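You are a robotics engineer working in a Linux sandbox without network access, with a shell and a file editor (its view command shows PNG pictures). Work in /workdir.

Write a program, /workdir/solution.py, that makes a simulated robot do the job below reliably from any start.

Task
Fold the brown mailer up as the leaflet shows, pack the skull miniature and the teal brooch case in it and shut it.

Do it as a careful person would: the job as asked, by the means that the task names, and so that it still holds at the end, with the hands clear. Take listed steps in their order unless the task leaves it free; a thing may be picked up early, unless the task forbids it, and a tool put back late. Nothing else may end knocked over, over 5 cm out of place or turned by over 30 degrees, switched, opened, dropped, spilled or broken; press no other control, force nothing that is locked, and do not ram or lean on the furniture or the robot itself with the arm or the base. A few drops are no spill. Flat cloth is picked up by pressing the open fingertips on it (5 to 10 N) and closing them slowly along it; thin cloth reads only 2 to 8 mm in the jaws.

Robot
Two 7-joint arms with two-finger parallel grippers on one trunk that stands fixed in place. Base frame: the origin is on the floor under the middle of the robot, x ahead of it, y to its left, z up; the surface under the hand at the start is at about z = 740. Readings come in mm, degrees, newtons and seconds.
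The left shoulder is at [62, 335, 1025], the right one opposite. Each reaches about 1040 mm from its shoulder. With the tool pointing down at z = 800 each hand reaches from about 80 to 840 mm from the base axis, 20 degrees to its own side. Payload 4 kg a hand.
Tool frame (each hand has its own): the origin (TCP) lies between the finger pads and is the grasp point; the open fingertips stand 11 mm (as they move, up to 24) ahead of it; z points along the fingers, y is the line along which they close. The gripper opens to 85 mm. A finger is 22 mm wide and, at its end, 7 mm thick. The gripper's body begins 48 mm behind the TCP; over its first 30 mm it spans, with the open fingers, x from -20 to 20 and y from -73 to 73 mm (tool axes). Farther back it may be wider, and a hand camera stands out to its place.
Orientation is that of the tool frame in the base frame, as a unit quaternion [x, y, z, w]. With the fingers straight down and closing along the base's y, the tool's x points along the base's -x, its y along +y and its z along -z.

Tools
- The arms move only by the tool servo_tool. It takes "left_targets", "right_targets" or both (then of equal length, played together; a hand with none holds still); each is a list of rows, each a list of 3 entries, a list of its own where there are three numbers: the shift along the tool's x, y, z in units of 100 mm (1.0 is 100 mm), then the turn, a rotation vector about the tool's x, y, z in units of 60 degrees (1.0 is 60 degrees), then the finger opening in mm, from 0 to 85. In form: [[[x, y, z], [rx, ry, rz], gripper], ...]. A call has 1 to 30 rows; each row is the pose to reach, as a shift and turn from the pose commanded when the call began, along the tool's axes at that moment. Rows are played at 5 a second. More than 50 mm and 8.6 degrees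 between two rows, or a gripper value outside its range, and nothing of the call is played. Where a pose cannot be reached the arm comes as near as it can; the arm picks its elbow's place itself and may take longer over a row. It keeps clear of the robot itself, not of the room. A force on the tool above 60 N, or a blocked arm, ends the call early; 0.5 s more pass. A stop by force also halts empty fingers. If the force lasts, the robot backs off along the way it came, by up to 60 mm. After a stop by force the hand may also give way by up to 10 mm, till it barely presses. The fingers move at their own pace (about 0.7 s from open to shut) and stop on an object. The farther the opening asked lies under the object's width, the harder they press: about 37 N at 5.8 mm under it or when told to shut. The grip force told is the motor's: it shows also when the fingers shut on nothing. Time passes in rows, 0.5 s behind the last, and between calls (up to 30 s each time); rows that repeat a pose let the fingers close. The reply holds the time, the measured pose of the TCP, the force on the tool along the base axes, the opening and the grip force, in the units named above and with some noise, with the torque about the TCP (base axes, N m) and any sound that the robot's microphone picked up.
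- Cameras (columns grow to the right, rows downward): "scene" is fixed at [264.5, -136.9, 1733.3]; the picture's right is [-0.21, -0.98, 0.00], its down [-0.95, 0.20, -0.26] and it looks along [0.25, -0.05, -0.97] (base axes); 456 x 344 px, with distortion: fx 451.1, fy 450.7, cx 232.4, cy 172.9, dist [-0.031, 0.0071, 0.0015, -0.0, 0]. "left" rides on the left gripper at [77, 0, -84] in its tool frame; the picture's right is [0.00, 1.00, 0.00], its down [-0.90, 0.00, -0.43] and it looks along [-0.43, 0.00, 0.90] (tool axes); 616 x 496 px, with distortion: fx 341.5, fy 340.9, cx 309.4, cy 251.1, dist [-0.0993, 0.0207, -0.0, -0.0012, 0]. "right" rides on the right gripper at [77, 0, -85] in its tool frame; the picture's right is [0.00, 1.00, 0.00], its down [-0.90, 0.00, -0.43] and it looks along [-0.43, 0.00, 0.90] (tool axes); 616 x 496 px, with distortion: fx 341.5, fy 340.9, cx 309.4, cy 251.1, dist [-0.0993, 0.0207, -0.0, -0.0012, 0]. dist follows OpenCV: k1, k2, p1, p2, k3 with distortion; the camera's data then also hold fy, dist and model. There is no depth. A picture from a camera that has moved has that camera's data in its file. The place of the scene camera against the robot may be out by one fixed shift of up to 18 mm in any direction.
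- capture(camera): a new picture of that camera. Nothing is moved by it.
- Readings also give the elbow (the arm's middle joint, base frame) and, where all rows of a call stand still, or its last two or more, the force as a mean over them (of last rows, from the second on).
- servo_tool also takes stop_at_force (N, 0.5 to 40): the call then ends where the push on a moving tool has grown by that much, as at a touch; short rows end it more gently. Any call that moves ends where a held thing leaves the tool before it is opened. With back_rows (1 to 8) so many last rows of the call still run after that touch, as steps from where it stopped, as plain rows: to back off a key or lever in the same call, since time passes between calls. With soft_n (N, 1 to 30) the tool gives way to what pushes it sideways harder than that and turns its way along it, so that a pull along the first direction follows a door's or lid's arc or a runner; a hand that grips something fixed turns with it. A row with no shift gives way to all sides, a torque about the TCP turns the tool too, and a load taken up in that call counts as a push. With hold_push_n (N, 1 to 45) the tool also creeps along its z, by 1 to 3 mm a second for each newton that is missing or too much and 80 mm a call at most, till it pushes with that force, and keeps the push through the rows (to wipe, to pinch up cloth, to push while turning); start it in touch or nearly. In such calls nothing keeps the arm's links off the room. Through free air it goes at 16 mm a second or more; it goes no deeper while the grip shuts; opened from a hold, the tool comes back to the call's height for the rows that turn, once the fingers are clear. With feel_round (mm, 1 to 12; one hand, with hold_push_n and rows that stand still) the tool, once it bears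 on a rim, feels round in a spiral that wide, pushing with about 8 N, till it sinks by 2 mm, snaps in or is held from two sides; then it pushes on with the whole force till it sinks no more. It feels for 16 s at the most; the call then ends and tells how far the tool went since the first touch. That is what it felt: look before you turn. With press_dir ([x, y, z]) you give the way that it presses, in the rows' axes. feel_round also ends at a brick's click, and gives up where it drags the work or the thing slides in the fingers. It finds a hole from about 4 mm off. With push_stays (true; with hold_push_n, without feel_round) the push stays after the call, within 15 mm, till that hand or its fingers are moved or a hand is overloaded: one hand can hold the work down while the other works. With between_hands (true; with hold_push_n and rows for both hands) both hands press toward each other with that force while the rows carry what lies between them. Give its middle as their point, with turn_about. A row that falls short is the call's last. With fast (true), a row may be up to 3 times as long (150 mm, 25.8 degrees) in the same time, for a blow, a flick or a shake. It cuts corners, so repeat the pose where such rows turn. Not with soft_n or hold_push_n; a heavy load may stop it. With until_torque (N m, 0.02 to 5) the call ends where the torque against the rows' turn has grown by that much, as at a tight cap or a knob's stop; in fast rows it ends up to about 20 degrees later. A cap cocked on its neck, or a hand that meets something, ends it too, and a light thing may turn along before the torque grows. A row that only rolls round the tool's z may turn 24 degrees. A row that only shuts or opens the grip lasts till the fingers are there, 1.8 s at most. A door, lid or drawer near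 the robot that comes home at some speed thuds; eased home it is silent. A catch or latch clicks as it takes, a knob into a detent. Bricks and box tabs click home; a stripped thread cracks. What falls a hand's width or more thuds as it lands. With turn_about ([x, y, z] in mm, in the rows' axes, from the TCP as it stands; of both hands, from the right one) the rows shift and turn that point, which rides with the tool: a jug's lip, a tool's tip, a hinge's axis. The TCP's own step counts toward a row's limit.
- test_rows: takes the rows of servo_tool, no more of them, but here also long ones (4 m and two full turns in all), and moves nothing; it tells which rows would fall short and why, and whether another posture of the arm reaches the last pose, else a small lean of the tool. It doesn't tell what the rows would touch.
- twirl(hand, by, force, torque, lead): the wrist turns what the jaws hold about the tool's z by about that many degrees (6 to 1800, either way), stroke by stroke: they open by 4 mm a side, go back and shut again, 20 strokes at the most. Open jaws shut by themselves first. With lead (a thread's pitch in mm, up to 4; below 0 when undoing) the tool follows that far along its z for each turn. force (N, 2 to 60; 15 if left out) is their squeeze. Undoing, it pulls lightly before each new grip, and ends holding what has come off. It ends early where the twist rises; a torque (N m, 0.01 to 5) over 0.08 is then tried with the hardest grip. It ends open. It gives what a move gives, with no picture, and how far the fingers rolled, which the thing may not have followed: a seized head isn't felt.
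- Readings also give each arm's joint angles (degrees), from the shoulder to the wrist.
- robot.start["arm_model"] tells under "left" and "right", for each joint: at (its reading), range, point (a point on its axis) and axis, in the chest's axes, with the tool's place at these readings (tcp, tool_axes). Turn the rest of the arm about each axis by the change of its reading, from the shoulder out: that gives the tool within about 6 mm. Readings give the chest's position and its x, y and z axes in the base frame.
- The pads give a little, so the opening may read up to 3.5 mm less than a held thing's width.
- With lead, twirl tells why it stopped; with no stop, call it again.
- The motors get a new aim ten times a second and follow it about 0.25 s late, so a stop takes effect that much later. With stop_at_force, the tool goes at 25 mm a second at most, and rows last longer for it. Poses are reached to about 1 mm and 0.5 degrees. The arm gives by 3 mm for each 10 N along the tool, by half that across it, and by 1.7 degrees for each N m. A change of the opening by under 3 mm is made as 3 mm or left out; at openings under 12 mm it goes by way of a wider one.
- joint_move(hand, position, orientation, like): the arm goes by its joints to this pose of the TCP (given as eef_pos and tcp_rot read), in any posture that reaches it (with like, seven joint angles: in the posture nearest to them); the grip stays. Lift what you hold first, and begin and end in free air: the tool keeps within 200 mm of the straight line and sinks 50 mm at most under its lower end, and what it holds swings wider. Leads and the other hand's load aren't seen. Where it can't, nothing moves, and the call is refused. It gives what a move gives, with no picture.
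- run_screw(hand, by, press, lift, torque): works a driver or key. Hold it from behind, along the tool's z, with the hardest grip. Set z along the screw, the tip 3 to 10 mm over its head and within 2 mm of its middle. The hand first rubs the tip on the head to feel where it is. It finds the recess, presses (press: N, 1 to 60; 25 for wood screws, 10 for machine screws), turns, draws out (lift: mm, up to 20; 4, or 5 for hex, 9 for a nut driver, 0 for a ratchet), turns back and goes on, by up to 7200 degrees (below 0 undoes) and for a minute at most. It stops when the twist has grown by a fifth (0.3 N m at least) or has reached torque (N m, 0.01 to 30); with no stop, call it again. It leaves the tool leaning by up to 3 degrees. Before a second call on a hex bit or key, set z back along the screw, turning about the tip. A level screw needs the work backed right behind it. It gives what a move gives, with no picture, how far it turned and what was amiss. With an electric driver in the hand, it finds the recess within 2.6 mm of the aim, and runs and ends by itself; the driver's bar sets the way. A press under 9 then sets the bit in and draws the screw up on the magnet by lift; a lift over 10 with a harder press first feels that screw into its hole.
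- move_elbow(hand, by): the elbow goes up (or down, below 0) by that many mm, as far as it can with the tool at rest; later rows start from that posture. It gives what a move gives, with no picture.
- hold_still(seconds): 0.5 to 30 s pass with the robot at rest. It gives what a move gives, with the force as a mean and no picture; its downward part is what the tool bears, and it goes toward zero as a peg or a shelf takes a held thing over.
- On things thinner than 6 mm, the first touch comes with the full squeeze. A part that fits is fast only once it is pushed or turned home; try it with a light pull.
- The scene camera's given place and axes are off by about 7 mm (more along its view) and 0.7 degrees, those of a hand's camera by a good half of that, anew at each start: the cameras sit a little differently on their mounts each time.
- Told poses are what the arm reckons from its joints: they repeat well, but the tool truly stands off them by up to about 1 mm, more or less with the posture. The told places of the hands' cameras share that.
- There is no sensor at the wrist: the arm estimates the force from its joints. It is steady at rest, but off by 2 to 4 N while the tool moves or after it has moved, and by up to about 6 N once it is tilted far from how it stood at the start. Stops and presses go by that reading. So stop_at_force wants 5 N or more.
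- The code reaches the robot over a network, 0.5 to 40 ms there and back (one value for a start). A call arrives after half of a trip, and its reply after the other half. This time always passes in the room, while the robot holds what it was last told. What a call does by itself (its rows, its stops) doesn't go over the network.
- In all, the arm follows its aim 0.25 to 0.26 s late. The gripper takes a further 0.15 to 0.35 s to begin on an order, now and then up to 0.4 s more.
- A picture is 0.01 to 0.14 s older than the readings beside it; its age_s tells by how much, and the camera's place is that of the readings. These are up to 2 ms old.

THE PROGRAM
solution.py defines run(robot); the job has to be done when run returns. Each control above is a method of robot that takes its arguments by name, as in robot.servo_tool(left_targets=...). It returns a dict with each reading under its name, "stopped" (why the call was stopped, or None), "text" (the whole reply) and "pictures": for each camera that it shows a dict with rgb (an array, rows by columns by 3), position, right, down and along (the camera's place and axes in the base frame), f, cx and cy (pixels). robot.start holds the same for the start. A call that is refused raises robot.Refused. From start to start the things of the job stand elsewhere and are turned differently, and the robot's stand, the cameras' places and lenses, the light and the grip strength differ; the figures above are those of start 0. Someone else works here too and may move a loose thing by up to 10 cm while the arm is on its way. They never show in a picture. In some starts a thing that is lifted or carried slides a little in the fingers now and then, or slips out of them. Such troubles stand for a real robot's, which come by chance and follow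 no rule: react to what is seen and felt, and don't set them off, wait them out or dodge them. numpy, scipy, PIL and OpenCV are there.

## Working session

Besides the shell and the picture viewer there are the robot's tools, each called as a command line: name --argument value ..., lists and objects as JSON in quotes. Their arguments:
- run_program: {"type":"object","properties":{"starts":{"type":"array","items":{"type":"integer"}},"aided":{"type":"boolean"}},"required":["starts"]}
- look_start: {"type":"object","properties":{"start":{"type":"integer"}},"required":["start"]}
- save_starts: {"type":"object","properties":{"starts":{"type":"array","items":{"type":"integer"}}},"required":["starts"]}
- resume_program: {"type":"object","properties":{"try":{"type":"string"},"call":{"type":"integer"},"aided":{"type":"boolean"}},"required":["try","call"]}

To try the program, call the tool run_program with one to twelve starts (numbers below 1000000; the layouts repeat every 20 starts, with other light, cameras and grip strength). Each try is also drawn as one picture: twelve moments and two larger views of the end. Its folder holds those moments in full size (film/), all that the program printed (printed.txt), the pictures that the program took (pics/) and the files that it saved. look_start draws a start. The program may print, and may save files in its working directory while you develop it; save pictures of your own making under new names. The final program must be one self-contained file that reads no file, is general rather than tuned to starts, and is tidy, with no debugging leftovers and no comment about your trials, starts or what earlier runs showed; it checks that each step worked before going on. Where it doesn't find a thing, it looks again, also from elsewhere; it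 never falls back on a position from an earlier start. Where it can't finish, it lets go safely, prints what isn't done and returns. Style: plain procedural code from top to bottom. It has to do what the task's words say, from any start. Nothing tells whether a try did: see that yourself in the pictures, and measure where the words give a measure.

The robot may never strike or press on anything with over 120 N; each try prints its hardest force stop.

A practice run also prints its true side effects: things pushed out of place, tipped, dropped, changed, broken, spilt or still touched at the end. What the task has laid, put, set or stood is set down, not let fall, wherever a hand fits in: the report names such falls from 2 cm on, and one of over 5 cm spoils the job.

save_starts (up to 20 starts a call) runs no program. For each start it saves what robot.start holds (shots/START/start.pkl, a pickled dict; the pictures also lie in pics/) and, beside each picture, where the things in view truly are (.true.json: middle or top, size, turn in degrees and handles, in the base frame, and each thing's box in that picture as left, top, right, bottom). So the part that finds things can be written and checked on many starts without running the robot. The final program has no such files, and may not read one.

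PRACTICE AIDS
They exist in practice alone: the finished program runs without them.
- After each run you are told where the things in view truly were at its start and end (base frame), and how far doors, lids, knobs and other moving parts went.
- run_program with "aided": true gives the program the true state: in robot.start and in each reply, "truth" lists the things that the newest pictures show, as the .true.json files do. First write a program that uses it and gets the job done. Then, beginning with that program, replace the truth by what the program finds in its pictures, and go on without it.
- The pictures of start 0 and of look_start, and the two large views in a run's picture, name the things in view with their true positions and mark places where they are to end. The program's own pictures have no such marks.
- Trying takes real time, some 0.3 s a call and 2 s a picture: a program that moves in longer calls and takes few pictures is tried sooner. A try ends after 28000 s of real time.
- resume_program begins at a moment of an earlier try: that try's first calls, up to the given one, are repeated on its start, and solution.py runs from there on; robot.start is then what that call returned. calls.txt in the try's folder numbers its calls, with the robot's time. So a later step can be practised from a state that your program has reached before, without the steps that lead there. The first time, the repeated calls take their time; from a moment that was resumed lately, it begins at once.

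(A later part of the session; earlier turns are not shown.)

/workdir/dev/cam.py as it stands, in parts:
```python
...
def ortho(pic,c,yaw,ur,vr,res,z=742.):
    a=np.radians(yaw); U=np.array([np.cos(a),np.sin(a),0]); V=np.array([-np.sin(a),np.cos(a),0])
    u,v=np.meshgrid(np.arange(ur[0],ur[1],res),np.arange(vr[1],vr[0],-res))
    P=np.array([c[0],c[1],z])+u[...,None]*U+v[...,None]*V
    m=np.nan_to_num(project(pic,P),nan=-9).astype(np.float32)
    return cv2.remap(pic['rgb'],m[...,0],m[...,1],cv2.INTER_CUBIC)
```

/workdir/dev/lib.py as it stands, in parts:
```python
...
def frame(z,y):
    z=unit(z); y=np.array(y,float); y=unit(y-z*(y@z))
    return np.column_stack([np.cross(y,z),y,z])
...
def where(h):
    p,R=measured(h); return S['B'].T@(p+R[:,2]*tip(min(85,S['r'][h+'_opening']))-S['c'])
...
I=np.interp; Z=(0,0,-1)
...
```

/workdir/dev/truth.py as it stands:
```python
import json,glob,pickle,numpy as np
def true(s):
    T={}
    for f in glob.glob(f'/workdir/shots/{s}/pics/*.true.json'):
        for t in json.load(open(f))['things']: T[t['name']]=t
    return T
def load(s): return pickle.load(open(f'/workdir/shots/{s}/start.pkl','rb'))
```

```bash
mkdir -p /workdir/src; cd /workdir/src; cat > 1_motion.py <<'E'
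"""Fold the brown mailer, pack the skull miniature and the brooch case in it and shut it.

Lengths are in mm and angles in degrees. The mailer's own frame has its origin under the middle of
the floor panel, u to the right, v toward the lid and w up. A pose is (TCP, tool axes, opening) in
the base frame.
"""
import re
from types import SimpleNamespace

import cv2
import numpy as np
from numpy import interp
from scipy.optimize import least_squares
from scipy.spatial.transform import Rotation

U, V, UP = np.eye(3)
SIDE = {'left': -1, 'right': 1}
OTHER = {'left': 'right', 'right': 'left'}
SQUARE = -90.0      # turn of the mailer with its front wall toward the robot
WRIST = 310.0       # from the TCP back to the wrist joint

S = SimpleNamespace()


class Trouble(Exception):
    """A step did not work."""


# ---------------------------------------------------------------- geometry

def unit(vector):
    vector = np.array(vector, float)
    return vector / np.linalg.norm(vector)


def sin(angle):
    return np.sin(np.radians(angle))


def cos(angle):
    return np.cos(np.radians(angle))


def wrap(angle, period=360):
    return (angle + period / 2) % period - period / 2


def span(first, last, step):
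    return np.linspace(first, last, int(abs(last - first) / step) + 2)


def turn(axis, angle):
    x, y, z = axis
    cross = np.array([[0, -z, y], [z, 0, -x], [-y, x, 0]])
    return np.eye(3) + sin(angle) * cross + (1 - cos(angle)) * cross @ cross


def set_frame(x, y, yaw):
    """Say where the mailer's frame lies."""
    S.place = np.array([x, y, yaw], float)
    S.origin = np.array([x, y, S.table])
    S.axes = turn(UP, yaw)


def to_base(point):
    return S.origin + S.axes @ np.array(point, float)


def lean(du, dv):
    """Direction of the fingers when the hand leans toward u and v by these angles."""
    return unit([-np.tan(np.radians(du)), -np.tan(np.radians(dv)), -1])


def tool_axes(z, camera):
    y = unit(np.cross(z, camera))
    return np.column_stack([np.cross(y, unit(z)), y, unit(z)])


def tip_length(opening):
    """How far the fingertips stand ahead of the TCP."""
    return np.sqrt(57.5 ** 2 - (37 - (85.4 - opening) / 2) ** 2) - 33


def hand(point, z, camera, opening=0, offset=(0, 0, 0)):
    """Pose with the middle of the fingertips (plus an offset in tool axes) at a point."""
    axes = S.axes @ tool_axes(z, camera)
    return to_base(point) - axes @ (np.array(offset) + tip_length(opening) * UP), axes, opening


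def leading(point, z, camera, toward):
    """Pose with the edge of the shut fingertips that faces `toward` at a point."""
    way = tool_axes(z, camera).T @ toward
    offset = 11 * np.sign(way[0]) * U if abs(way[0]) > abs(way[1]) else 7 * np.sign(way[1]) * V
    return hand(point, z, camera, 0, offset)


def against(point, normal, z, camera):
    """Pose whose shut fingertips lie against a plane, on the side of its normal."""
    way = np.abs(tool_axes(z, camera).T @ normal)
    return hand(point + normal * (11 * way[0] + 7 * way[1]), z, camera)


def shifted(pose, by, opening=None):
    return pose[0] + S.axes @ np.array(by, float), pose[1], pose[2] if opening is None else opening


def turned(pose, point, axis, angle):
    rotation, middle = turn(S.axes @ axis, angle), to_base(point)
    return middle + rotation @ (pose[0] - middle), rotation @ pose[1], pose[2]


def step_count(a, b, mm, degrees):
    angle = np.degrees(Rotation.from_matrix(a[1].T @ b[1]).magnitude())
    return max(1, int(np.ceil(max(np.linalg.norm(b[0] - a[0]) / mm, angle / degrees))))


def steps_between(a, b, count):
    twist = Rotation.from_matrix(a[1].T @ b[1]).as_rotvec()
    return [(a[0] + (b[0] - a[0]) * f, a[1] @ Rotation.from_rotvec(twist * f).as_matrix(),
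             a[2] + (b[2] - a[2]) * f) for f in np.arange(1, count + 1) / count]


# ---------------------------------------------------------------- moving the arms

def measured(h):
    axes = Rotation.from_quat(S.reply[h + '_tcp_rot']).as_matrix()
    return np.array(S.reply[h + '_eef_pos'], float), axes, S.aim[h][2]


def fingertips(h):
    position, axes, _ = measured(h)
    return position + axes[:, 2] * tip_length(min(85, S.reply[h + '_opening']))


def play(rows, options):
    """One servo call. Keeps track of the commanded poses and of the clicks heard."""
    targets = {}
    for h, poses in rows.items():
        start, axes, _ = S.aim[h]
        targets[h + '_targets'] = [
            [(axes.T @ (p - start) / 100).tolist(),
             (Rotation.from_matrix(axes.T @ r).as_rotvec(degrees=True) / 60).tolist(),
             float(np.clip(g, 0, 85))] for p, r, g in poses]
    S.reply = S.robot.servo_tool(**targets, **options)
    S.clicks += bool(re.search(r'heard:.*click', S.reply['text']))
    for h, poses in rows.items():
        S.aim[h] = poses[-1]
        if S.reply['stopped'] or 'hold_push_n' in options or 'out of reach' in S.reply['text']:
            S.aim[h] = measured(h)


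def move(ways, mm=40, degrees=8, **options):
    """Lead one or both hands through their waypoints. True if a touch that was asked for ended it."""
    last, rows = dict(S.aim), {h: [] for h in ways}
    for i in range(max(map(len, ways.values()))):
        goal = {h: way[min(i, len(way) - 1)] for h, way in ways.items()}
        count = max(step_count(last[h], goal[h], mm, degrees) for h in ways)
        for h in ways:
            rows[h] += steps_between(last[h], goal[h], count)
        last = goal
    total, done = len(rows[next(iter(ways))]), 0
    while done < total:
        end = done + 1
        while end < min(total, done + 30) and all(
                Rotation.from_matrix(S.aim[h][1].T @ rows[h][end][1]).magnitude() < 2.8 for h in ways):
            end += 1
        play({h: rows[h][done:end] for h in ways}, options)
        stopped = str(S.reply['stopped'] or '')
        if 'held thing' in stopped:
            row = re.search(r'row (\d+)', S.reply['text'])
            done += max(0, int(row.group(1)) - 2) if row else 0
            return move({h: rows[h][done:] for h in ways}, mm, degrees, **options)
        if 'out of reach' in S.reply['text']:
            raise Trouble('a pose is out of reach')
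        if stopped and 'stop_at_force' in options:
            return True
        if stopped:
            raise Trouble('the arm was stopped: ' + stopped)
        done = end
    return False


def jaws(h, opening):
    move({h: [(*S.aim[h][:2], opening)] * 2})


def pressing_down(h, force):
    return dict(hold_push_n=force, press_dir=(S.aim[h][1].T @ -UP).tolist())


def touch_down(h, pose):
    """Feel down to what lies at the height of this pose."""
    move({h: [shifted(pose, 35 * UP), shifted(pose, 7 * UP)]})
    if not move({h: [shifted(pose, -8 * UP)]}, mm=2, stop_at_force=6):
        raise Trouble('the fingers found nothing to press on')


def hold_down(h, pose, force):
    touch_down(h, pose)
    move({h: [S.aim[h]] * 5}, push_stays=True, **pressing_down(h, force))


# ---------------------------------------------------------------- choosing the arm's posture

def forward(arm, joints):
    """Tool place, tool axes, and each joint's axis and point."""
    rotation, shift = np.eye(3), S.chest
    axes, points = np.empty((7, 3)), np.empty((7, 3))
    for i in range(7):
        axes[i], points[i] = rotation @ arm['axis'][i], rotation @ arm['point'][i] + shift
        rotation = rotation @ turn(unit(arm['axis'][i]), joints[i] - arm['at'][i])
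        shift = points[i] - rotation @ arm['point'][i]
    return rotation @ arm['tcp'] + shift, rotation @ arm['tool_axes'].T, axes, points


def inverse(arm, pose, joints, swivel=None):
    """Joint angles near the given ones that reach a pose, and the elbow's place; else None."""
    for _ in range(25 if swivel is None else 60):
        position, rotation, axes, points = forward(arm, joints)
        error = np.r_[(pose[0] - position) / 300, Rotation.from_matrix(pose[1] @ rotation.T).as_rotvec()]
        jacobian = np.vstack([np.cross(axes, position - points).T / 300, axes.T])
        if swivel is not None:
            jacobian = np.vstack([jacobian, np.eye(7)[2]])
            error = np.r_[error, np.radians(swivel - joints[2])]
        if error @ error < 1e-4:
            return joints, points[3]
        damped = jacobian @ jacobian.T + 1e-3 * np.eye(len(error))
        change = np.degrees(jacobian.T @ np.linalg.solve(damped, error))
        joints = joints + change * min(1, 25 / np.abs(change).max())
    return None


def best_posture(h, path):
    """Joint angles at the path's start that leave the most room to the joints' stops along it."""
    arm, now = S.arms[h], np.array(S.reply[h + '_joint angles'])
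    poses = [path[0]]
    for a, b in zip(path, path[1:]):
        for pose in steps_between(a, b, step_count(a, b, 25, 7)):
            if step_count(poses[-1], pose, 25, 7) > 1:
                poses.append(pose)
    tried, best, best_merit = [], None, -np.inf
    for swivel in (-40, -20, 0, 20, 40):
        for wrist in ((0, 60), (90, 60), (-90, 60), (0, -60)):
            found = inverse(arm, poses[0], np.array([20., 45, swivel, 85, *wrist, 0]), swivel)
            if found is None:
                continue
            start = wrap(found[0])
            if start[1] < 0 or any(np.abs(start - other).max() < 3 for other in tried):
                continue
            tried.append(start)
            track = [(start, found[1])]
            for pose in poses[1:]:
                track.append(track[-1] and inverse(arm, pose, track[-1][0]))
            if track[-1] is None:
                continue
            joints, elbows = (np.array(column) for column in zip(*track))
            room = np.minimum(joints - arm['range'][:, 0], arm['range'][:, 1] - joints).min()
            outward = (-SIDE[h] * elbows[:, 1]).max() - (520 if h == 'left' else 420)
            merit = (min(room, 25) - 0.1 * max(0, 1150 - elbows[:, 2].min()) - 0.3 * max(0, outward)
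                     - 0.05 * np.abs(joints[:, 2]).max() - 0.02 * np.abs(start - now).max())
            if merit > best_merit:
                best, best_merit = start, merit
    if best is None:
        raise Trouble('the arm has no posture for the next step')
    return best


def waiting_pose(h, axes, opening):
    """The hand, so turned, high up on its own side of the work."""
    wrist = np.array([450, S.lane - SIDE[h] * 290, S.table + 560])
    return wrist + WRIST * axes[:, 2], axes, opening


def withdraw(h):
    """Take a free hand up and out to its own side."""
    position, axes, opening = S.aim[h]
    goal = waiting_pose(h, axes, opening)
    if np.linalg.norm(goal[0] - position) > 5:
        raised = np.r_[position[:2], max(position[2], min(goal[0][2], S.table + 250))]
        move({h: [(raised, axes, opening), goal]}, mm=48)


def approach(h, path):
    """Bring a free hand to a path's start, from above, in a posture that can follow all of it."""
    position, axes, opening = path[0]
    waiting = waiting_pose(h, axes, S.aim[h][2])
    above = (np.r_[position[:2], max(position[2], S.table + 250)], axes, opening)
    posture = best_posture(h, [waiting, above] + path)
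    withdraw(h)
    for _ in range(3):
        S.reply = S.robot.joint_move(hand=h, position=waiting[0].tolist(), like=posture.tolist(),
                                     orientation=Rotation.from_matrix(axes).as_quat().tolist())
        if 'held thing' not in str(S.reply['stopped']):
            break
    S.aim[h] = waiting
    if S.reply['stopped'] or np.linalg.norm(measured(h)[0] - waiting[0]) > 3:
        S.aim[h] = measured(h)
        raise Trouble('the arm did not reach its posture')
    jaws(h, opening)
    move({h: [above, path[0]]}, mm=48)


def begin(robot):
    start = robot.start
    S.robot, S.reply, S.clicks, S.table = robot, start, 0, 740.0
    S.chest = np.array(start['chest position'], float)
    S.arms = {h: {key: np.array(start['arm_model'][h][key], float)
                  for key in ('axis', 'point', 'at', 'range', 'tcp', 'tool_axes')} for h in SIDE}
    S.aim = {h: (None, None, min(85, start[h + '_opening'])) for h in SIDE}
    S.aim = {h: measured(h) for h in SIDE}
    S.lane = 30.0
    set_frame(540, S.lane, SQUARE)
E
cat > 3_steps.py <<'E'


# ---------------------------------------------------------------- folding

def slide_blank(goal):
    """Press the open left fingers on the blank and drag it, turning it where there is room."""
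    pivot = np.array([0, 38, CARD])
    now = S.place.copy()
    twist = wrap(goal[2] - now[2])
    grip = hand(pivot, -UP, turn(UP, wrap(SQUARE - now[2] - twist / 2 + 90, 180) - 90 + 0) @ -V, 85)
    grip = hand(pivot, -UP, -V, 85)
    end = np.r_[goal[:2], S.table] + turn(UP, goal[2]) @ pivot - to_base(pivot)
    room = np.array([S.edge + 112, S.lane, S.table + CARD]) - to_base(pivot)
    rotation = turn(UP, twist)
    way = [(grip[0] + end, rotation @ grip[1], 85)]
    if abs(twist) > 8:
        way = [(grip[0] + room, grip[1], 85), (grip[0] + room, rotation @ grip[1], 85)] + way
    approach('left', [shifted(grip, 60 * UP), grip] + way)
    touch_down('left', grip)
    move({'left': [S.aim['left']] * 3}, **pressing_down('left', 8))
    for position, axes, opening in way:
        height = S.aim['left'][0][2]
        move({'left': [(np.r_[position[:2], height], axes, opening)]}, mm=10, degrees=4,
             **pressing_down('left', 8))
    move({'left': [shifted(S.aim['left'], 20 * UP)]}, mm=10)
    set_frame(*goal)


def on_wall(v, angle, u, r):
    """Point on the outer face of the front (v = -1) or back (v = 1) wall, r from its crease."""
    return np.array([u, v * (DEPTH + r * cos(angle) + 1.4 * sin(angle)),
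                     1.4 + r * sin(angle) - 1.4 * cos(angle)])


def start_back_wall():
    """Hold the back wall down and lift the rest of the blank by its overhanging front edge."""
    def under(angle, r, crease):
        point = on_wall(-1, angle, 50, r) + (DEPTH + crease) * V
        z = lean(interp(angle, [0, 70], [10, 15]), interp(angle, [20, 80], [-48, -5]))
        return leading(point, z, -V, V)

    hold = hand((-40, 82, CARD), lean(-6, 20), V, 40)
    approach('left', [shifted(hold, 80 * UP), hold])
    hold_down('left', hold, 20)
    way_in = [under(30, 110, -DEPTH), under(-15, 80, -DEPTH), under(-22, 48, -DEPTH)]
    lift = [under(a, 146, DEPTH) for a in span(-1, 105, 5)]
    approach('right', way_in + lift)
    move({'right': way_in})
    move({'right': lift}, mm=14)
    move({'right': [under(a, 146, DEPTH) for a in span(105, 35, 9)] + [under(35, 200, DEPTH)]}, mm=25)
    withdraw('right')
    move({'left': [shifted(S.aim['left'], (0, 10, 40)), shifted(S.aim['left'], (0, 0, 100))]}, mm=15)


def crease_back_wall():
    """Fold the back wall right over and press it, so that it springs back to upright."""
    def behind(angle):
        point = on_wall(1, angle, interp(angle, [105, 130], [-95, -10]), interp(angle, [105, 130], [113, 56]))
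        return leading(point, lean(interp(angle, [95, 130], [-48, -4]), 0), V, -V)

    hold = hand((175, 0, CARD), -UP, U, 60)
    approach('right', [shifted(hold, 80 * UP), hold])
    hold_down('right', hold, 20)
    way_in = [hand((-190, 160, 70), lean(-48, 0), V), behind(20)]
    fold = [behind(a) for a in span(20, 145, 5)]
    approach('left', way_in + fold)
    move({'left': way_in})
    move({'left': fold}, mm=14)
    move({'left': [shifted(S.aim['left'], -10 * min(1, k / 14) * V) for k in range(1, 25)]},
         **pressing_down('left', 45))
    move({'left': [behind(a) for a in span(157, 85, 8)] + [hand((-190, 130, 130), lean(-48, 0), V)]}, mm=20)
    move({'right': [shifted(S.aim['right'], 30 * UP)]})


def crease_front_wall():
    """The same for the front wall, which overhangs the table's edge."""
    def before(angle, r):
        z = lean(interp(angle, [20, 90], [0, 25]), interp(angle, [20, 80], [-45, -4]))
        return leading(on_wall(-1, angle, interp(angle, [20, 90], [35, 55]), r), z, -V, V)

    z = lean(0, -13)
    hold = hand((-55, 18, CARD), z, -V, 70)
    way_in = [hand((-55, -60, 70), z, -V, 70), hand((-55, 8, 45), z, -V, 70)]
    approach('left', way_in + [hold])
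    move({'left': way_in})
    hold_down('left', hold, 25)
    way_in = [hand((100, -160, 150), lean(0, -10), -V), hand((35, -135, 30), lean(0, -30), -V),
              before(-15, 75), before(-20, 50)]
    fold = [before(a, interp(a, [90, 135], [49, 53])) for a in span(-20, 145, 7)]
    approach('right', way_in + fold + [before(175, 50)])
    move({'right': way_in})
    move({'right': fold}, mm=10)
    move({'right': [shifted(S.aim['right'], 9 * min(1, k / 12) * V) for k in range(1, 20)]},
         **pressing_down('right', 45))
    move({'right': [before(a, 52) for a in (160, 140, 120, 100, 80)]
          + [before(80, 90), hand((190, -120, 170), -UP, -V)]})
    move({'left': [shifted(S.aim['left'], (0, -22, 75)), shifted(S.aim['left'], (0, -80, 90))]})


def front_grip(h, w, opening, v=-DEPTH):
    return hand((50 * SIDE[h], v, w), lean(12 * SIDE[h], 0), SIDE[h] * U, opening)


def hold_front(h):
    """Pinch the front wall, to keep the mailer still for the other hand."""
    way = [shifted(front_grip(h, 80, 36), (10 * SIDE[h], -4, 0)), front_grip(h, 25, 36)]
    approach(h, way)
    move({h: way})
    move({h: [front_grip(h, 25, 0)] * 4}, mm=6)
    S.holder = h


def release_front():
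    h, S.holder = S.holder, None
    if h:
        jaws(h, 30)
        move({h: [shifted(S.aim[h], (8 * SIDE[h], 0, 60))]})
        withdraw(h)


def push_back(goal):
    """Carry the mailer by its front wall from the table's edge to where it is finished."""
    hold_front('right')
    move({'right': [front_grip('right', 28, 0)]})
    set_frame(*goal)
    move({'right': [front_grip('right', 28, 0), front_grip('right', 25, 0)]}, mm=15)


def ear_sweep(s, v):
    """Shut fingers take an ear from behind and fold it flat against its wall."""
    z = lean(55 * s, 20) if v > 0 else lean(35 * s, -15)
    path = [hand((101 * s, 115 * v, 24), z, -V), hand((101 * s, 92 * v, 24), z, -V)]
    for b in span(-12, 174, 10):
        if v > 0:
            z = lean(s * interp(b, [30, 70, 110], [55, 46, 28]), interp(b, [-12, 30, 70, 110], [12, 0, -15, -28]))
            height = interp(b, [0, 60], [21, 17])
        else:
            z = lean(s * interp(b, [0, 60], [35, 22]), interp(b, [100, 160], [-6, 2]))
            height = 23
        along, outward = s * cos(b) * U - v * sin(b) * V, s * sin(b) * U + v * cos(b) * V
        crease = np.array([80 * s, DEPTH * v, 1.4 + height])
        path.append(against(crease + interp(b, [-12, 10, 60], [30, 35, 32]) * along + 1.4 * outward, outward, z, -V))
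    return path


def fold_ears(h):
    s = SIDE[h]
    back, front = ear_sweep(s, 1), ear_sweep(s, -1)
    way_in = [shifted(back[0], (110 * s, -20, 130)), shifted(back[0], (60 * s, 10, 35)), back[0]]
    across = [shifted(back[-1], -28 * V), hand((42 * s, -2, 22), lean(22 * s, -20), -V),
              hand((60 * s, -25, 100), lean(22 * s, -15), -V), shifted(front[0], (20 * s, 0, 80)), front[0]]
    way_out = [shifted(front[-1], (-8 * s, 14, 0)), hand((42 * s, -16, 30), lean(15 * s, -4), -V),
               hand((50 * s, -25, 95), lean(15 * s, -6), -V), hand((170 * s, -40, 130), lean(25 * s, -6), -V)]
    approach(h, way_in + back + across + front + way_out)
    move({h: way_in})
    move({h: back}, mm=10)
    move({h: across})
    move({h: front}, mm=10)
    move({h: way_out})


def raise_back_wall(h):
    """Push the back wall a little past upright, by the lid's wing."""
    s = SIDE[h]
    push = [against(on_wall(1, a, 92 * s, 113), sin(a) * V - cos(a) * UP, lean(52 * s, 15), -V)
            for a in span(68, 97, 5)]
    way_in = [shifted(push[0], (80 * s, 10, 0)), push[0]]
    approach(h, way_in + push)
    move({h: way_in})
    move({h: push}, mm=10)
    move({h: push[::-1] + way_in[:1]})


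def roll_side(h, pivot):
    """Raise a side wall, roll it over the ears and press its tab home."""
    s, holder = SIDE[h], OTHER[h]

    def outer_finger(u, w, tilt, opening, face):
        z = lean(s * tilt, 0)
        inward = np.sign(tool_axes(z, -V)[:, 1] @ (-s * U))
        return hand((s * u, -7, w), z, -V, opening, inward * (opening / 2 + face) * V)

    up = [outer_finger(83.2 + 103 * cos(a) + 1.4 * sin(a), 1.4 + 103 * sin(a) - 1.4 * cos(a) + interp(a, [0, 20], [10, 0]),
                       interp(a, [30, 88], [48, 25]), 0, 7) for a in span(5, 88, 5)]
    over = [outer_finger(83.2 - 45 * sin(a) + 1.4 * cos(a), 59.5 + 45 * cos(a) + 1.4 * sin(a),
                         interp(a, [0, 80], [25, 3]), interp(a, [0, 80], [0, 62]), 7) for a in span(7, 90, 7)]
    for a in span(6.6, 66, 7):
        r = interp(a, [0, 50], [38, 50])
        u = 76.3 - r * cos(a) - 1.4 * sin(a)
        opening = 84.6 + interp(a, [0, 45, 66], [16, 6, 1]) - u
        over.append(outer_finger(u, 59.5 - r * sin(a) + 1.4 * cos(a), interp(a, [0, 45], [3, 0]), opening, 0))
    squeeze = [hand((s * (84.6 - max(g, 9.7) / 2), -7, 10), -UP, -V, g)
               for g in (24, 24, 20, 20, 16, 16, 12, 12, 8, 8, 8)]
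    beside = shifted(up[0], (35 * s, 0, 4))
    approach(h, [shifted(beside, 60 * UP), beside] + up + over)

    level = S.aim[holder]
    tilted = turned(level, (-s * pivot, 0, 0), V, -s * np.degrees(42 / (pivot + 200)))
    move({h: [beside], holder: [shifted(tilted, -UP)]}, mm=15)
    move({h: [up[0]]}, mm=15)
    move({holder: [level]}, mm=8)
    move({h: up}, mm=12)
    move({h: over + squeeze}, mm=8)
    move({h: [hand((80 * s, -7, 10), -UP, -V, 34)] * 3
          + [hand((80 * s, -7, 75), -UP, -V, 34), hand((78 * s, -7, 72), -UP, -V)]})
    jaws(h, 0)
    move({h: [hand((78 * s, -7, 52), -UP, -V)]}, mm=2)
    move({h: [hand((78 * s, -7, 85), -UP, -V), hand((170 * s, -30, 120), -UP, -V)]})


# ---------------------------------------------------------------- shutting

def crease_wing(h):
    """Fold a wing against the lid; the jaws end shut on both."""
    s = SIDE[h]
    z = lean(72 * s, 0)
    forward_finger = np.sign(tool_axes(z, UP)[:, 1] @ -V)
    fold = []
    for b in span(-15, 165, 10):
        u = 71.5 + 37 * cos(b) + 1.4 * sin(b) + interp(b, [0, 60, 120, 160], [-6, 3, 3, 0])
        v = DEPTH - 37 * sin(b) + 1.4 * cos(b)
        opening = interp(b, [-15, 60], [30, 48]) if b < 90 else interp(b, [140, 165], [58, 55]) - v
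        offset = forward_finger * (opening / 2 + interp(b, [75, 105], [7, 0])) * V
        fold.append(hand((s * u, v, 119), z, UP, opening, offset))
    way_in = [shifted(fold[0], (90 * s, 15, 20)), shifted(fold[0], 12 * V), fold[0]]
    approach(h, way_in + fold)
    move({h: way_in})
    move({h: fold + [hand((36 * s, 50, 119), z, UP)] * 3}, mm=10)


def release_wing(h):
    s = SIDE[h]
    z = lean(72 * s, 0)
    move({h: [hand((40 * s, 42, 119), z, UP, 40), hand((85 * s, 38, 119), z, UP, 48)]}, mm=10)
    move({h: [hand((200 * s, 38, 160), z, UP, 48)]})


def crease_tuck_flap(h):
    s = SIDE[h]
    fold = []
    for a in span(-15, 112, 10):
        normal = cos(a) * V + sin(a) * UP
        point = np.array([25 * s, DEPTH - 35 * sin(a), 158.8 + 35 * cos(a)]) + 1.4 * normal
        fold.append(against(point, normal, lean(8 * s, 0), -V))
    way_in = [shifted(fold[0], (40 * s, -20, 70)), shifted(fold[0], (0, 10, 50)), fold[0]]
    way_out = [shifted(fold[-1], (0, -20, 20)), shifted(fold[-1], (30 * s, -35, 90))]
    approach(h, way_in + fold + way_out)
    move({h: way_in})
    move({h: fold}, mm=10)
    move({h: way_out})


def hold_side(h):
    """Press on top of a side wall from outside, clear of the lid's way."""
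    s = SIDE[h]
    hold = hand((82 * s, 0, 61), lean(80 * s, 0), UP, 60, -11 * U)
    approach(h, [shifted(hold, (90 * s, 0, 90)), hold])
    hold_down(h, hold, 22)


def lid_points(lid, flap, on_lid, on_flap):
    """Points on the outside of the lid and of the tuck flap, so far from the crease between them."""
    along = [np.array([0, -sin(a), cos(a)]) for a in (lid, lid + flap)]
    outward = [np.array([0, cos(a), sin(a)]) for a in (lid, lid + flap)]
    crease = np.array([0, DEPTH, 59.4]) + 99.4 * along[0]
    return crease - on_lid * along[0] + 1.4 * outward[0], crease + on_flap * along[1] + 1.4 * outward[1]


def shut_lid(h):
    """With one finger on the lid and one on the tuck flap, bend the flap in and lower the lid."""
    camera = SIDE[h] * U
    lower = [hand(lid_points(a, interp(a, [0, 45], [62, 68]), 18, 35)[1] + 23 * V, -UP, camera, 46)
             for a in span(-10, 40, 5)]
    tuck = []
    for k in np.linspace(0, 1, 12):
        rear, front = lid_points(interp(k, [0, .5, .7, 1], [45, 51, 58, 72]), interp(k, [0, .5, .7, 1], [68, 112, 122, 110]),
                                 interp(k, [0, .5], [18, 28]), interp(k, [0, .5, 1], [35, 27, 24]))
        tuck.append(hand((rear + front) / 2, np.cross(rear - front, U), camera, np.linalg.norm(rear - front)))
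    for lid, opening, tilt in ((73, 45, 10), (75, 56, 0), (80, 56, 0), (85, 56, 0), (90, 56, 0), (93, 56, 0)):
        across = turn(U, tilt) @ V
        tuck.append(hand(lid_points(lid, 90, 26, 0)[0] - across * opening / 2, np.cross(across, U), camera, opening))
    approach(h, [shifted(lower[0], 30 * UP)] + lower + tuck)
    move({h: lower}, mm=8)
    move({h: tuck}, mm=4)
    move({h: [shifted(S.aim[h], 100 * UP)]})
E
cat > ../dev/hook.py <<'E'

# ======== development hook
import pickle, os, sys, time, traceback
np.set_printoptions(precision=1, suppress=True, linewidth=200)
class Proxy:
    def __init__(s, robot): s.robot=robot; s.start=robot.start; s.Refused=robot.Refused; s.n=0; s.truth={}
    def __getattr__(s, name):
        f=getattr(s.robot,name)
        def call(**kw):
            r=f(**kw); s.n+=1
            if 'truth' in r:
                t=r['truth']; t=t['things'] if isinstance(t,dict) else t
                if name=='capture': s.truth={x['name'].replace('brown mailer ',''):x for x in t}
            ex=[l for l in r['text'].split('\n') if not l.startswith(('t:','left_','right_','chest','left joints allow','right joints allow')) and 'changed by as much' not in l and 'held thing' not in l and l.strip()]
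            if 'stop_at_force' in kw: ex=[l for l in ex if not l.startswith('stopped')]
            if ex and name!='capture': log('  !',s.n,[l[:150] for l in ex])
            if name=='capture':
                h=kw['camera']
                DATA.append(dict(n=s.n,tag=TAG[0],h=h,pic=r['pictures'][h],truth=s.truth,place=S.place.copy(),
                    tcp={k:(r[k+'_eef_pos'],r[k+'_tcp_rot'],r[k+'_opening']) for k in SIDE}))
            return r
        return call
DATA=[]; TAG=['']; LOG=[]
def log(*a):
    with open('log.txt','a') as f: print(*a,file=f)
SH=lambda n:''.join(w[0] for w in n.split()).upper()
def tline(T):
    m=T.get('brown mailer')
    return (f"{m['centre'][:2]} {m['yaw']:.0f} t{m['tilt']} " if m else '')+' '.join(f"{SH(n)}={x['now']:.0f}" for n,x in sorted(T.items()) if 'now' in x and abs(x['now'])>0.5)
def dump():
    for d in DATA:
        if 'rgb' in d['pic']:
            d['pic']=dict(d['pic']); d['pic']['png']=cv2.imencode('.png',d['pic'].pop('rgb'))[1]
    pickle.dump(DATA,open('data.pkl','wb'))
def checkpoint(name):
    TAG[0]=name
    d={k:v for k,v in vars(S).items() if k not in('robot','reply')}
    pickle.dump(d,open(f'state_{S.robot.n}.pkl','wb')); log('==',name,'call',S.robot.n,'t',S.reply['t'],'clock',round(time.time()-T0))
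T0=time.time()
E
cat > ../dev/aided1.py <<'E'
CARD=2.8; DEPTH=51.5
def look_pose(h):
    s=SIDE[h]; return hand((140*s,10,240),lean(20*s,0),-V,85)
def view(h,pose):
    move({h:[pose]},mm=48); S.robot.capture(camera=h); return S.robot.truth
def survey():
    T={}
    for h in SIDE:
        if h!=S.holder:
            P=look_pose(h); approach(h,[P]); T.update(view(h,P))
            if not S.holder and h=='left':
                T.update(view(h,hand((-30,0,280),lean(0,10),-V,85))); move({h:[P]},mm=48)
    m=T['brown mailer']; set_frame(*m['centre'][:2],m['yaw']); log('   ',tline(T)); return T
def calib(h):
    s=SIDE[h]
    P=[hand((100*s,40,250),lean(25*s,0),-V,85),hand((0,70,250),lean(0,25),-V,85),hand((55,25,230),-UP,turn(UP,70)@-V,85),hand((0,0,160),-UP,-V,85),hand((-55,25,230),-UP,turn(UP,-70)@-V,85)]
    approach(h,P); T={}
    for p in P: T.update(view(h,p))
    withdraw(h); return T
def item_pose(item,sym,w,g,width,flip=0):
    x,y,yaw=item
    a=wrap(yaw-SQUARE,sym)+flip
    R=turn(UP,SQUARE+a)@tool_axes(lean(0,-10),-V)
    return np.array([x,y,S.table+w])-R[:,2]*tip_length(width),R,g
def take(item,sym,width,then):
    h='right'; P=lambda w,g:item_pose(item,sym,w,g,width)
    approach(h,[P(110,85),P(7,width+22),P(40,0)]+then); S.robot.capture(camera=h)
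    move({h:[P(45,85)]}); S.robot.capture(camera=h)
    move({h:[P(30,width+22),P(7,width+22)]}); jaws(h,0); move({h:[P(42,0)]})
def park(item,sym,width,spot):
    h='right'; P=lambda w,g:item_pose((*spot,SQUARE),sym,w,g,width)
    take(item,sym,width,[P(42,0),P(7,0)])
    move({h:[P(42,0),P(7.5,0)]}); jaws(h,width+22); move({h:[P(110,width+22)]})
def pack(item,sym,width,u):
    h='right'; s=np.sign(u)
    def P(u,w,tilt):
        R=S.axes@turn(V,-s*tilt)@tool_axes(lean(0,-10),-V); return to_base((u,3,w))-R[:,2]*tip_length(width),R,0
    way=[P(230,42,0),P(150,88,0),P(u*0.5,88,12),P(u,45,12),P(u,22,12)]
    take(item,sym,width,way); move({h:way[:3]}); S.robot.capture(camera=h); move({h:way[3:]},mm=20); move({h:[P(u,15,12)]},mm=3)
    jaws(h,width+7); p,R,g=S.aim[h]; move({h:[(p-R[:,2]*30,R,g),(*P(u*0.5,100,12)[:2],g)]},mm=20)
ITEMS={'teal brooch case':(90,45,-33),'skull miniature':(180,50,31)}
def items():
    T={}; keep=S.place.copy(); set_frame(540,S.lane-300,SQUARE)
    P=[hand((60,10,240),lean(20,0),-V,85),hand((0,60,240),lean(0,20),-V,85),hand((-20,10,240),lean(-10,0),-V,85)]
    approach('right',P)
    for p in P: T.update(view('right',p))
    set_frame(*keep)
    return {k:(*T[k]['centre'][:2],T[k]['yaw']) for k in ITEMS}
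YP=[255,255,405,305,355,305,255,405,355,405,355,355,355,305,255,355,255,355,355,355]
def run(robot):
    robot=Proxy(robot)
    try: job(robot)
    except Exception as e: print(TAG[0],traceback.format_exc()[-600:]); log(S.reply['text'])
    dump()
def job(robot):
    begin(robot); S.holder=None; S.edge=420
    st=int(os.getcwd().split('start')[-1])%20
    checkpoint('cal'); withdraw('right'); T=calib('left'); calib('right')
    m=T['brown mailer']; set_frame(*m['centre'][:2],m['yaw']); S.lane=YP[st]-303
    checkpoint('items'); I=items()
    spots=[(x,S.lane-y) for x in(490,590) for y in(340,440)]
    for k in sorted(I,key=lambda k:-I[k][1]):
        if I[k][1]>S.lane-310:
            o=[I[j] for j in I if j!=k][0]
            sp=max(spots,key=lambda p:min(130,np.hypot(p[0]-o[0],p[1]-o[1]))+0.1*p[1])
            park(I[k],*ITEMS[k][:2],sp); I[k]=(*sp,SQUARE)
    withdraw('right')
    checkpoint('slide'); slide_blank(np.array([468,S.lane,SQUARE])); survey()
    checkpoint('bw1'); start_back_wall(); survey()
    checkpoint('bw2'); withdraw('left'); crease_back_wall(); survey()
    checkpoint('fw'); withdraw('right'); crease_front_wall(); survey()
    checkpoint('push'); withdraw('left'); push_back((510,S.lane,SQUARE)); survey()
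    checkpoint('earsL'); fold_ears('left'); survey()
    checkpoint('swap1'); release_front(); hold_front('left'); survey()
    checkpoint('earsR'); fold_ears('right'); survey()
    checkpoint('nudge'); raise_back_wall('right'); survey()
    checkpoint('rollR'); roll_side('right',205); survey()
    checkpoint('swap2'); release_front(); hold_front('right'); survey()
    checkpoint('rollL'); roll_side('left',85); release_front(); survey()
    checkpoint('pack'); withdraw('left'); I=items()
    for k in ITEMS:
        pack(I[k],*ITEMS[k]); T=survey(); withdraw('left'); log([(v['centre'],v['yaw'],v['tilt']) for k,v in T.items() if k in ITEMS])
    checkpoint('wings'); withdraw('right'); hold_front('left'); crease_wing('right'); release_front(); crease_tuck_flap('left'); crease_wing('left')
    release_wing('right'); release_wing('left'); survey()
    checkpoint('hold'); withdraw('left'); hold_side('right'); S.holder='right'; robot.capture(camera='right'); survey()
    checkpoint('shut'); shut_lid('left'); robot.capture(camera='right'); move({'right':[shifted(S.aim['right'],(20,0,40))]}); S.holder=None; T=survey()
    print(tline(T),'clicks',S.clicks)
E
cd /workdir; cat src/1_motion.py src/3_steps.py dev/hook.py dev/aided1.py > solution.py; python3 -c "import solution"
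python3 - <<'E'
import sys; sys.path.insert(0,'/workdir/dev')
from truth import *; from cam import *
import cv2
for s in range(20):
    pic=load(s)['pictures']['scene']; T=true(s)
    im=ortho(pic,(620,0),-90,(-480,-180),(-140,60),1,z=758).astype(float)
    sat=(im[...,0]/(im[...,2]+1)>1.9)&(im[...,0]>120)
    cols=np.where(sat.mean(0)>0.3)[0]
    print(s,480-cols.max()+41 if len(cols) else None,T.get('press platen',{}).get('centre'),end=' | ')
E
```

```text
0 305 None | 1 321 None | 2 401 None | 3 330 [598.0, 305.0, 761.0] | 4 381 None | 5 350 None | 6 231 None | 7 427 [598.0, 405.0, 761.0] | 8 None None | 9 467 [598.0, 405.0, 761.0] | 10 372 [598.0, 355.0, 761.0] | 11 242 [598.0, 355.0, 761.0] | 12 222 [598.0, 355.0, 761.0] | 13 336 None | 14 None [598.0, 255.0, 761.0] | 15 372 [598.0, 355.0, 761.0] | 16 263 None | 17 342 None | 18 379 None | 19 353 [598.0, 355.0, 761.0] | Traceback (most recent call last):
  File "<string>", line 1, in <module>
    import solution
  File "/workdir/solution.py", line 412, in <module>
    def front_grip(h, w, opening, v=-DEPTH):
                                     ^^^^^
NameError: name 'DEPTH' is not defined
```

```bash
cd /workdir; sed -i 's/^YP=.*/YP=[305,305,405,305,355,305,255,405,355,405,355,355,355,305,255,355,255,355,355,355]/; /^CARD=2.8/d' dev/aided1.py
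sed -i 's/^WRIST = 310.0 .*/&\nCARD = 2.8          # thickness of the card\nDEPTH = 51.5        # from the middle of the floor to the front and back creases/' src/1_motion.py
sed -i '/wrap(SQUARE - now\[2\] - twist/d' src/3_steps.py
cat src/1_motion.py src/3_steps.py dev/hook.py dev/aided1.py > solution.py; python3 -c "import solution"
```

```text
(no output)
```

run_program --starts '[15]' --aided true

```text
start 15: the program ran to its end; ended at 1 s after 1 calls; force stops 0; side effects: none; picture: runs/041_start15/film.png
truly, at the start (base frame, mm): brown mailer middle [591.0, 65.0, 741.0], turned -80.0 degrees; skull miniature middle [518.0, -284.0, 748.0], turned -144.0 degrees; brown mailer inside top [594.0, 66.0, 743.0], turned -80.0 degrees; teal brooch case middle [501.0, -114.0, 748.0], turned -95.0 degrees; brown mailer left front ear middle [495.0, 152.0, 741.0], turned to -0.0 degrees (shut 90.0, open 0.0); brown mailer left wall top middle [565.0, 208.0, 741.0], turned to -0.0 degrees (shut 90.0, open 0.0); brown mailer left outer wall middle [571.0, 176.0, 741.0], turned to -0.0 degrees (shut 90.0, open 0.0); brown mailer left inner wall middle [559.0, 239.0, 741.0], turned to -0.0 degrees (shut 90.0, open 0.0); brown mailer front wall middle [512.0, 51.0, 741.0], turned to 0.0 degrees (shut 90.0, open 0.0); brown mailer left back ear middle [650.0, 180.0, 741.0], turned to 0.0 degrees (shut 90.0, open 0.0); press platen middle [598.0, 355.0, 761.0], turned 0.0 degrees; brown mailer back wall middle [670.0, 79.0, 741.0], turned to -0.0 degrees (shut 90.0, open 0.0); leaflet middle [802.0, -325.0, 873.0], turned -90.0 degrees; brown mailer right inner wall middle [622.0, -109.0, 741.0], turned to -0.0 degrees (shut 90.0, open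 0.0); brown mailer left lid wing middle [731.0, 185.0, 741.0], turned to 0.0 degrees (shut 90.0, open 0.0); brown mailer right wall top middle [616.0, -78.0, 741.0], turned to -0.0 degrees (shut 90.0, open 0.0)
truly, at the end (base frame, mm): brown mailer middle [591.0, 65.0, 741.0], turned -80.0 degrees; skull miniature middle [518.0, -284.0, 748.0], turned -144.0 degrees; brown mailer inside top [594.0, 66.0, 743.0], turned -80.0 degrees; teal brooch case middle [501.0, -114.0, 748.0], turned -95.0 degrees; brown mailer left front ear middle [495.0, 152.0, 741.0], turned to -0.0 degrees (shut 90.0, open 0.0); brown mailer left wall top middle [565.0, 208.0, 741.0], turned to -0.0 degrees (shut 90.0, open 0.0); brown mailer left outer wall middle [571.0, 176.0, 741.0], turned to -0.0 degrees (shut 90.0, open 0.0); brown mailer left inner wall middle [559.0, 239.0, 741.0], turned to -0.0 degrees (shut 90.0, open 0.0); brown mailer front wall middle [512.0, 51.0, 741.0], turned to 0.0 degrees (shut 90.0, open 0.0); brown mailer left back ear middle [650.0, 180.0, 741.0], turned to 0.0 degrees (shut 90.0, open 0.0); press platen middle [598.0, 355.0, 761.0], turned 0.0 degrees; brown mailer back wall middle [670.0, 79.0, 741.0], turned to -0.0 degrees (shut 90.0, open 0.0); brown mailer right front ear middle [531.0, -50.0, 741.0], turned to -0.0 degrees (shut 90.0, open 0.0); brown mailer right inner wall middle [622.0, -109.0, 741.0], turned to -0.0 degrees (shut 90.0, open 0.0); brown mailer left lid wing middle [731.0, 185.0, 741.0], turned to 0.0 degrees (shut 90.0, open 0.0); brown mailer right wall top middle [616.0, -78.0, 741.0], turned to -0.0 degrees (shut 90.0, open 0.0)
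truly, parts that move: brown mailer left front ear turns from 90 (shut) to 0 (open) degrees: -0 at the start, -0 to -0 on the way, -0 at the end; brown mailer left wall top turns from 90 (shut) to 0 (open) degrees: -0 at the start, -0 to -0 on the way, -0 at the end; brown mailer left outer wall turns from 90 (shut) to 0 (open) degrees: -0 at the start, -0 to -0 on the way, -0 at the end; brown mailer left inner wall turns from 90 (shut) to 0 (open) degrees: -0 at the start, -0 to -0 on the way, -0 at the end; brown mailer front wall turns from 90 (shut) to 0 (open) degrees: 0 at the start, 0 to 0 on the way, 0 at the end; brown mailer left back ear turns from 90 (shut) to 0 (open) degrees: 0 at the start, 0 to 0 on the way, 0 at the end; brown mailer back wall turns from 90 (shut) to 0 (open) degrees: -0 at the start, -0 to -0 on the way, -0 at the end; brown mailer right inner wall turns from 90 (shut) to 0 (open) degrees: -0 at the start, -0 to -0 on the way, -0 at the end
cal ile "solution.py", line 688, in run
    try: job(robot)
         ~~~^^^^^^^
  File "solution.py", line 694, in job
    checkpoint('cal'); withdraw('right'); T=calib('left'); calib('right')
                                            ~~~~~^^^^^^^^
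  File "solution.py", line 653, in calib
    approach(h,P); T={}
    ~~~~~~~~^^^^^
  File "solution.py", line 290, in approach
    posture = best_posture(h, [waiting, above] + path)
  File "solution.py", line 266, in best_posture
    raise Trouble('the arm has no posture for the next step')
<run_path>.Trouble: the arm has no posture for the next step
```

```bash
cd /workdir; cat $(ls -d runs/* | tail -1)/log.txt | cut -c1-220
```

```text
== cal call 0 t 0.0 clock 0
  ! 1 ['head pan, tilt: [-9.0, 55.6]']
t: 1.2
left_eef_pos: [508.9, 191.8, 1001.6]
left_tcp_rot: [-0.001, 1.0, -0.001, 0.0]
left_contact_force: [-0.4, 0.0, 0.2]
left_ft_torque: [-0.06, -0.05, 0.04]
left_opening: 85.3
left_finger_force: 0.0
left_joint angles: [-5.2, 28.1, -35.0, 83.4, 16.3, 73.6, 148.7]
left_elbow: [254.0, 354.0, 1397.9]
right_eef_pos: [450.3, -260.5, 989.8]
right_tcp_rot: [0.001, 1.0, -0.002, 0.003]
right_contact_force: [1.1, -0.2, 0.3]
right_ft_torque: [-0.14, 0.34, 0.01]
right_opening: 85.3
right_finger_force: 0.1
right_joint angles: [-31.7, 25.9, -60.0, 98.3, 24.1, 69.6, 145.5]
right_elbow: [208.0, -431.1, 1406.0]
right joints allow a turn about the tool's z of: [350.0, -70.0]
chest position: [0.0, 0.1, 1024.8]
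chest axes: [[1.0, 0.0, 0.0], [0.0, 1.0, 0.0], [0.0, 0.0, 1.0]]
head pan, tilt: [-9.0, 55.6]
```

```bash
cd /workdir; cat > dev/fake.py <<'E'
"""kinematic dry run: prints joint margins per stage"""
import sys,pickle,numpy as np,os,time
from scipy.spatial.transform import Rotation as Rot
class Fake:
    class Refused(Exception): pass
    def __init__(s,G,st):
        s.G=G; s.start=pickle.load(open(f'/workdir/shots/{st}/start.pkl','rb'))
        s.q={h:np.array(s.start[h+'_joint angles']) for h in('left','right')}
        s.cmd={h:(np.array(s.start[h+'_eef_pos']),Rot.from_quat(s.start[h+'_tcp_rot']).as_matrix(),85) for h in s.q}
        s.t=0; s.worst={h:(99,0) for h in s.q}; s.ext=[]
    def reply(s,stopped=None):
        r=dict(stopped=stopped,text='',t=round(s.t))
        for h in s.q:
            r[h+'_eef_pos']=s.cmd[h][0]; r[h+'_tcp_rot']=Rot.from_matrix(s.cmd[h][1]).as_quat(); r[h+'_opening']=s.cmd[h][2]; r[h+'_joint angles']=s.q[h]
        return r
    def reach(s,h,pose,q=None):
        arm=s.G['S'].arms[h]; f=s.G['inverse'](arm,pose,s.q[h] if q is None else np.array(q))
        if f is None: s.worst[h]=(-99,0); s.cmd[h]=pose; return
        s.q[h]=f[0]; s.cmd[h]=pose; m=np.minimum(f[0]-arm['range'][:,0],arm['range'][:,1]-f[0])
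        s.worst[h]=min(s.worst[h],(round(m.min()),m.argmin()+1))
    def servo_tool(s,left_targets=None,right_targets=None,**kw):
        for h,rows in(('left',left_targets),('right',right_targets)):
            if rows is None: continue
            assert len(rows)<=30
            if 'stop_at_force' in kw: rows=rows[:max(1,len(rows)//2)]
            p,R,_=s.cmd[h]; n=len(rows)
            for d,w,g in rows: s.reach(h,(p+R@np.array(d)*100,R@Rot.from_rotvec(np.array(w)*60,degrees=True).as_matrix(),g))
        s.t+=n*0.2+0.5
        return s.reply('force' if 'stop_at_force' in kw else None)
    def joint_move(s,hand,position,orientation,like):
        q0=s.q[hand]; s.reach(hand,(np.array(position),Rot.from_quat(orientation).as_matrix(),s.cmd[hand][2]),like); s.t+=1+np.abs(q0-s.q[hand]).max()/40
        P=np.array([s.G['forward'](s.G['S'].arms[hand],q0+(s.q[hand]-q0)*f)[0] for f in np.linspace(0,1,15)])
        s.ext.append((hand,P))
        return s.reply()
    def capture(s,camera):
        r=s.reply(); r['pictures']={camera:{}}; return r
    def summary(s):
        o=' '.join(f'{h[0]}:{s.worst[h][0]}(j{s.worst[h][1]})' for h in s.q if s.worst[h][0]<99); S=s.G['S']
        for h,P in s.ext:
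            u=-(P[:,1]-S.lane)*(1 if h=='right' else -1); w=P[:,2]-740
            if (u.max()>500) or (w[u<200]<280).any() or w.min()<200 or P[:,0].max()>680: o+=f' [{h[0]} u {u.min():.0f}..{u.max():.0f} w>{w.min():.0f} x {P[:,0].min():.0f}..{P[:,0].max():.0f}]'
        s.worst={h:(99,0) for h in s.q}; s.ext=[]
        return o
E
cat > dev/dry.py <<'E'
import sys; sys.path.insert(0,'/workdir/dev')
from fake import *; from truth import true
src=''.join(open(f'/workdir/{f}').read() for f in('src/1_motion.py','src/3_steps.py','dev/hook.py','dev/aided1.py'))
for st in map(int,sys.argv[1:]):
    G={}; exec(src,G); F=Fake(G,st); os.makedirs(f'/tmp/start{st}',exist_ok=True); os.chdir(f'/tmp/start{st}')
    T0={k:v for k,v in true(st).items()}
    def view(h,pose):
        G['move']({h:[pose]},mm=48); T=dict(T0)
        if G['TAG'][0]!='cal': T['brown mailer']=dict(centre=G['S'].place,yaw=G['S'].place[2],tilt=0)
        if G['TAG'][0]=='pack':
            for k,x in zip(G['ITEMS'],(490,590)):
                if T[k]['centre'][1]>G['S'].lane-310: T[k]=dict(centre=(x,G['S'].lane-340),yaw=-90,tilt=0)
        return T
    def cp(name): print(st,G['TAG'][0],F.summary(),'t',round(F.t)); G['TAG'][0]=name
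    G['view']=view; G['checkpoint']=cp; G['log']=lambda *a:0; G['tline']=lambda T:''
    t=time.time(); G['job'](F); cp('end'); print('cpu',time.time()-t)
E
python3 - <<'E'
import sys; sys.path.insert(0,'/workdir/dev')
from fake import *
src=''.join(open(f'/workdir/{f}').read() for f in('src/1_motion.py','src/3_steps.py'))
exec(src); F=Fake(globals(),15); begin(F)
np.set_printoptions(precision=0,suppress=True)
for h in SIDE:
  s=SIDE[h]
  P=[hand((100*s,40,250),lean(25*s,0),-V,85),hand((0,70,250),lean(0,25),-V,85),hand((55,25,230),-UP,turn(UP,70)@-V,85),hand((0,0,160),-UP,-V,85),hand((-55,25,230),-UP,turn(UP,-70)@-V,85)]
  for p in P:
    try: print(h,best_posture(h,[p]))
    except Trouble: print(h,'none')
E
```

```text
left [ 19.  33.  20.  77. 143. -75.   9.]
left none
left [35. 46. -0. 48. -0. 85. 75.]
left [ 32.  41.  -0.  72.  -0.  67. 148.]
left [  26.   37.    0.   66.    0.   77. -136.]
right [ 25.  34.  20.  74. 142. -73.   3.]
right none
right [  31.   41.    0.   58.    0.   80. -141.]
right [ 37.  45.  -0.  63.   0.  71. 143.]
right [39. 54. -0. 33. -0. 93. 71.]
```

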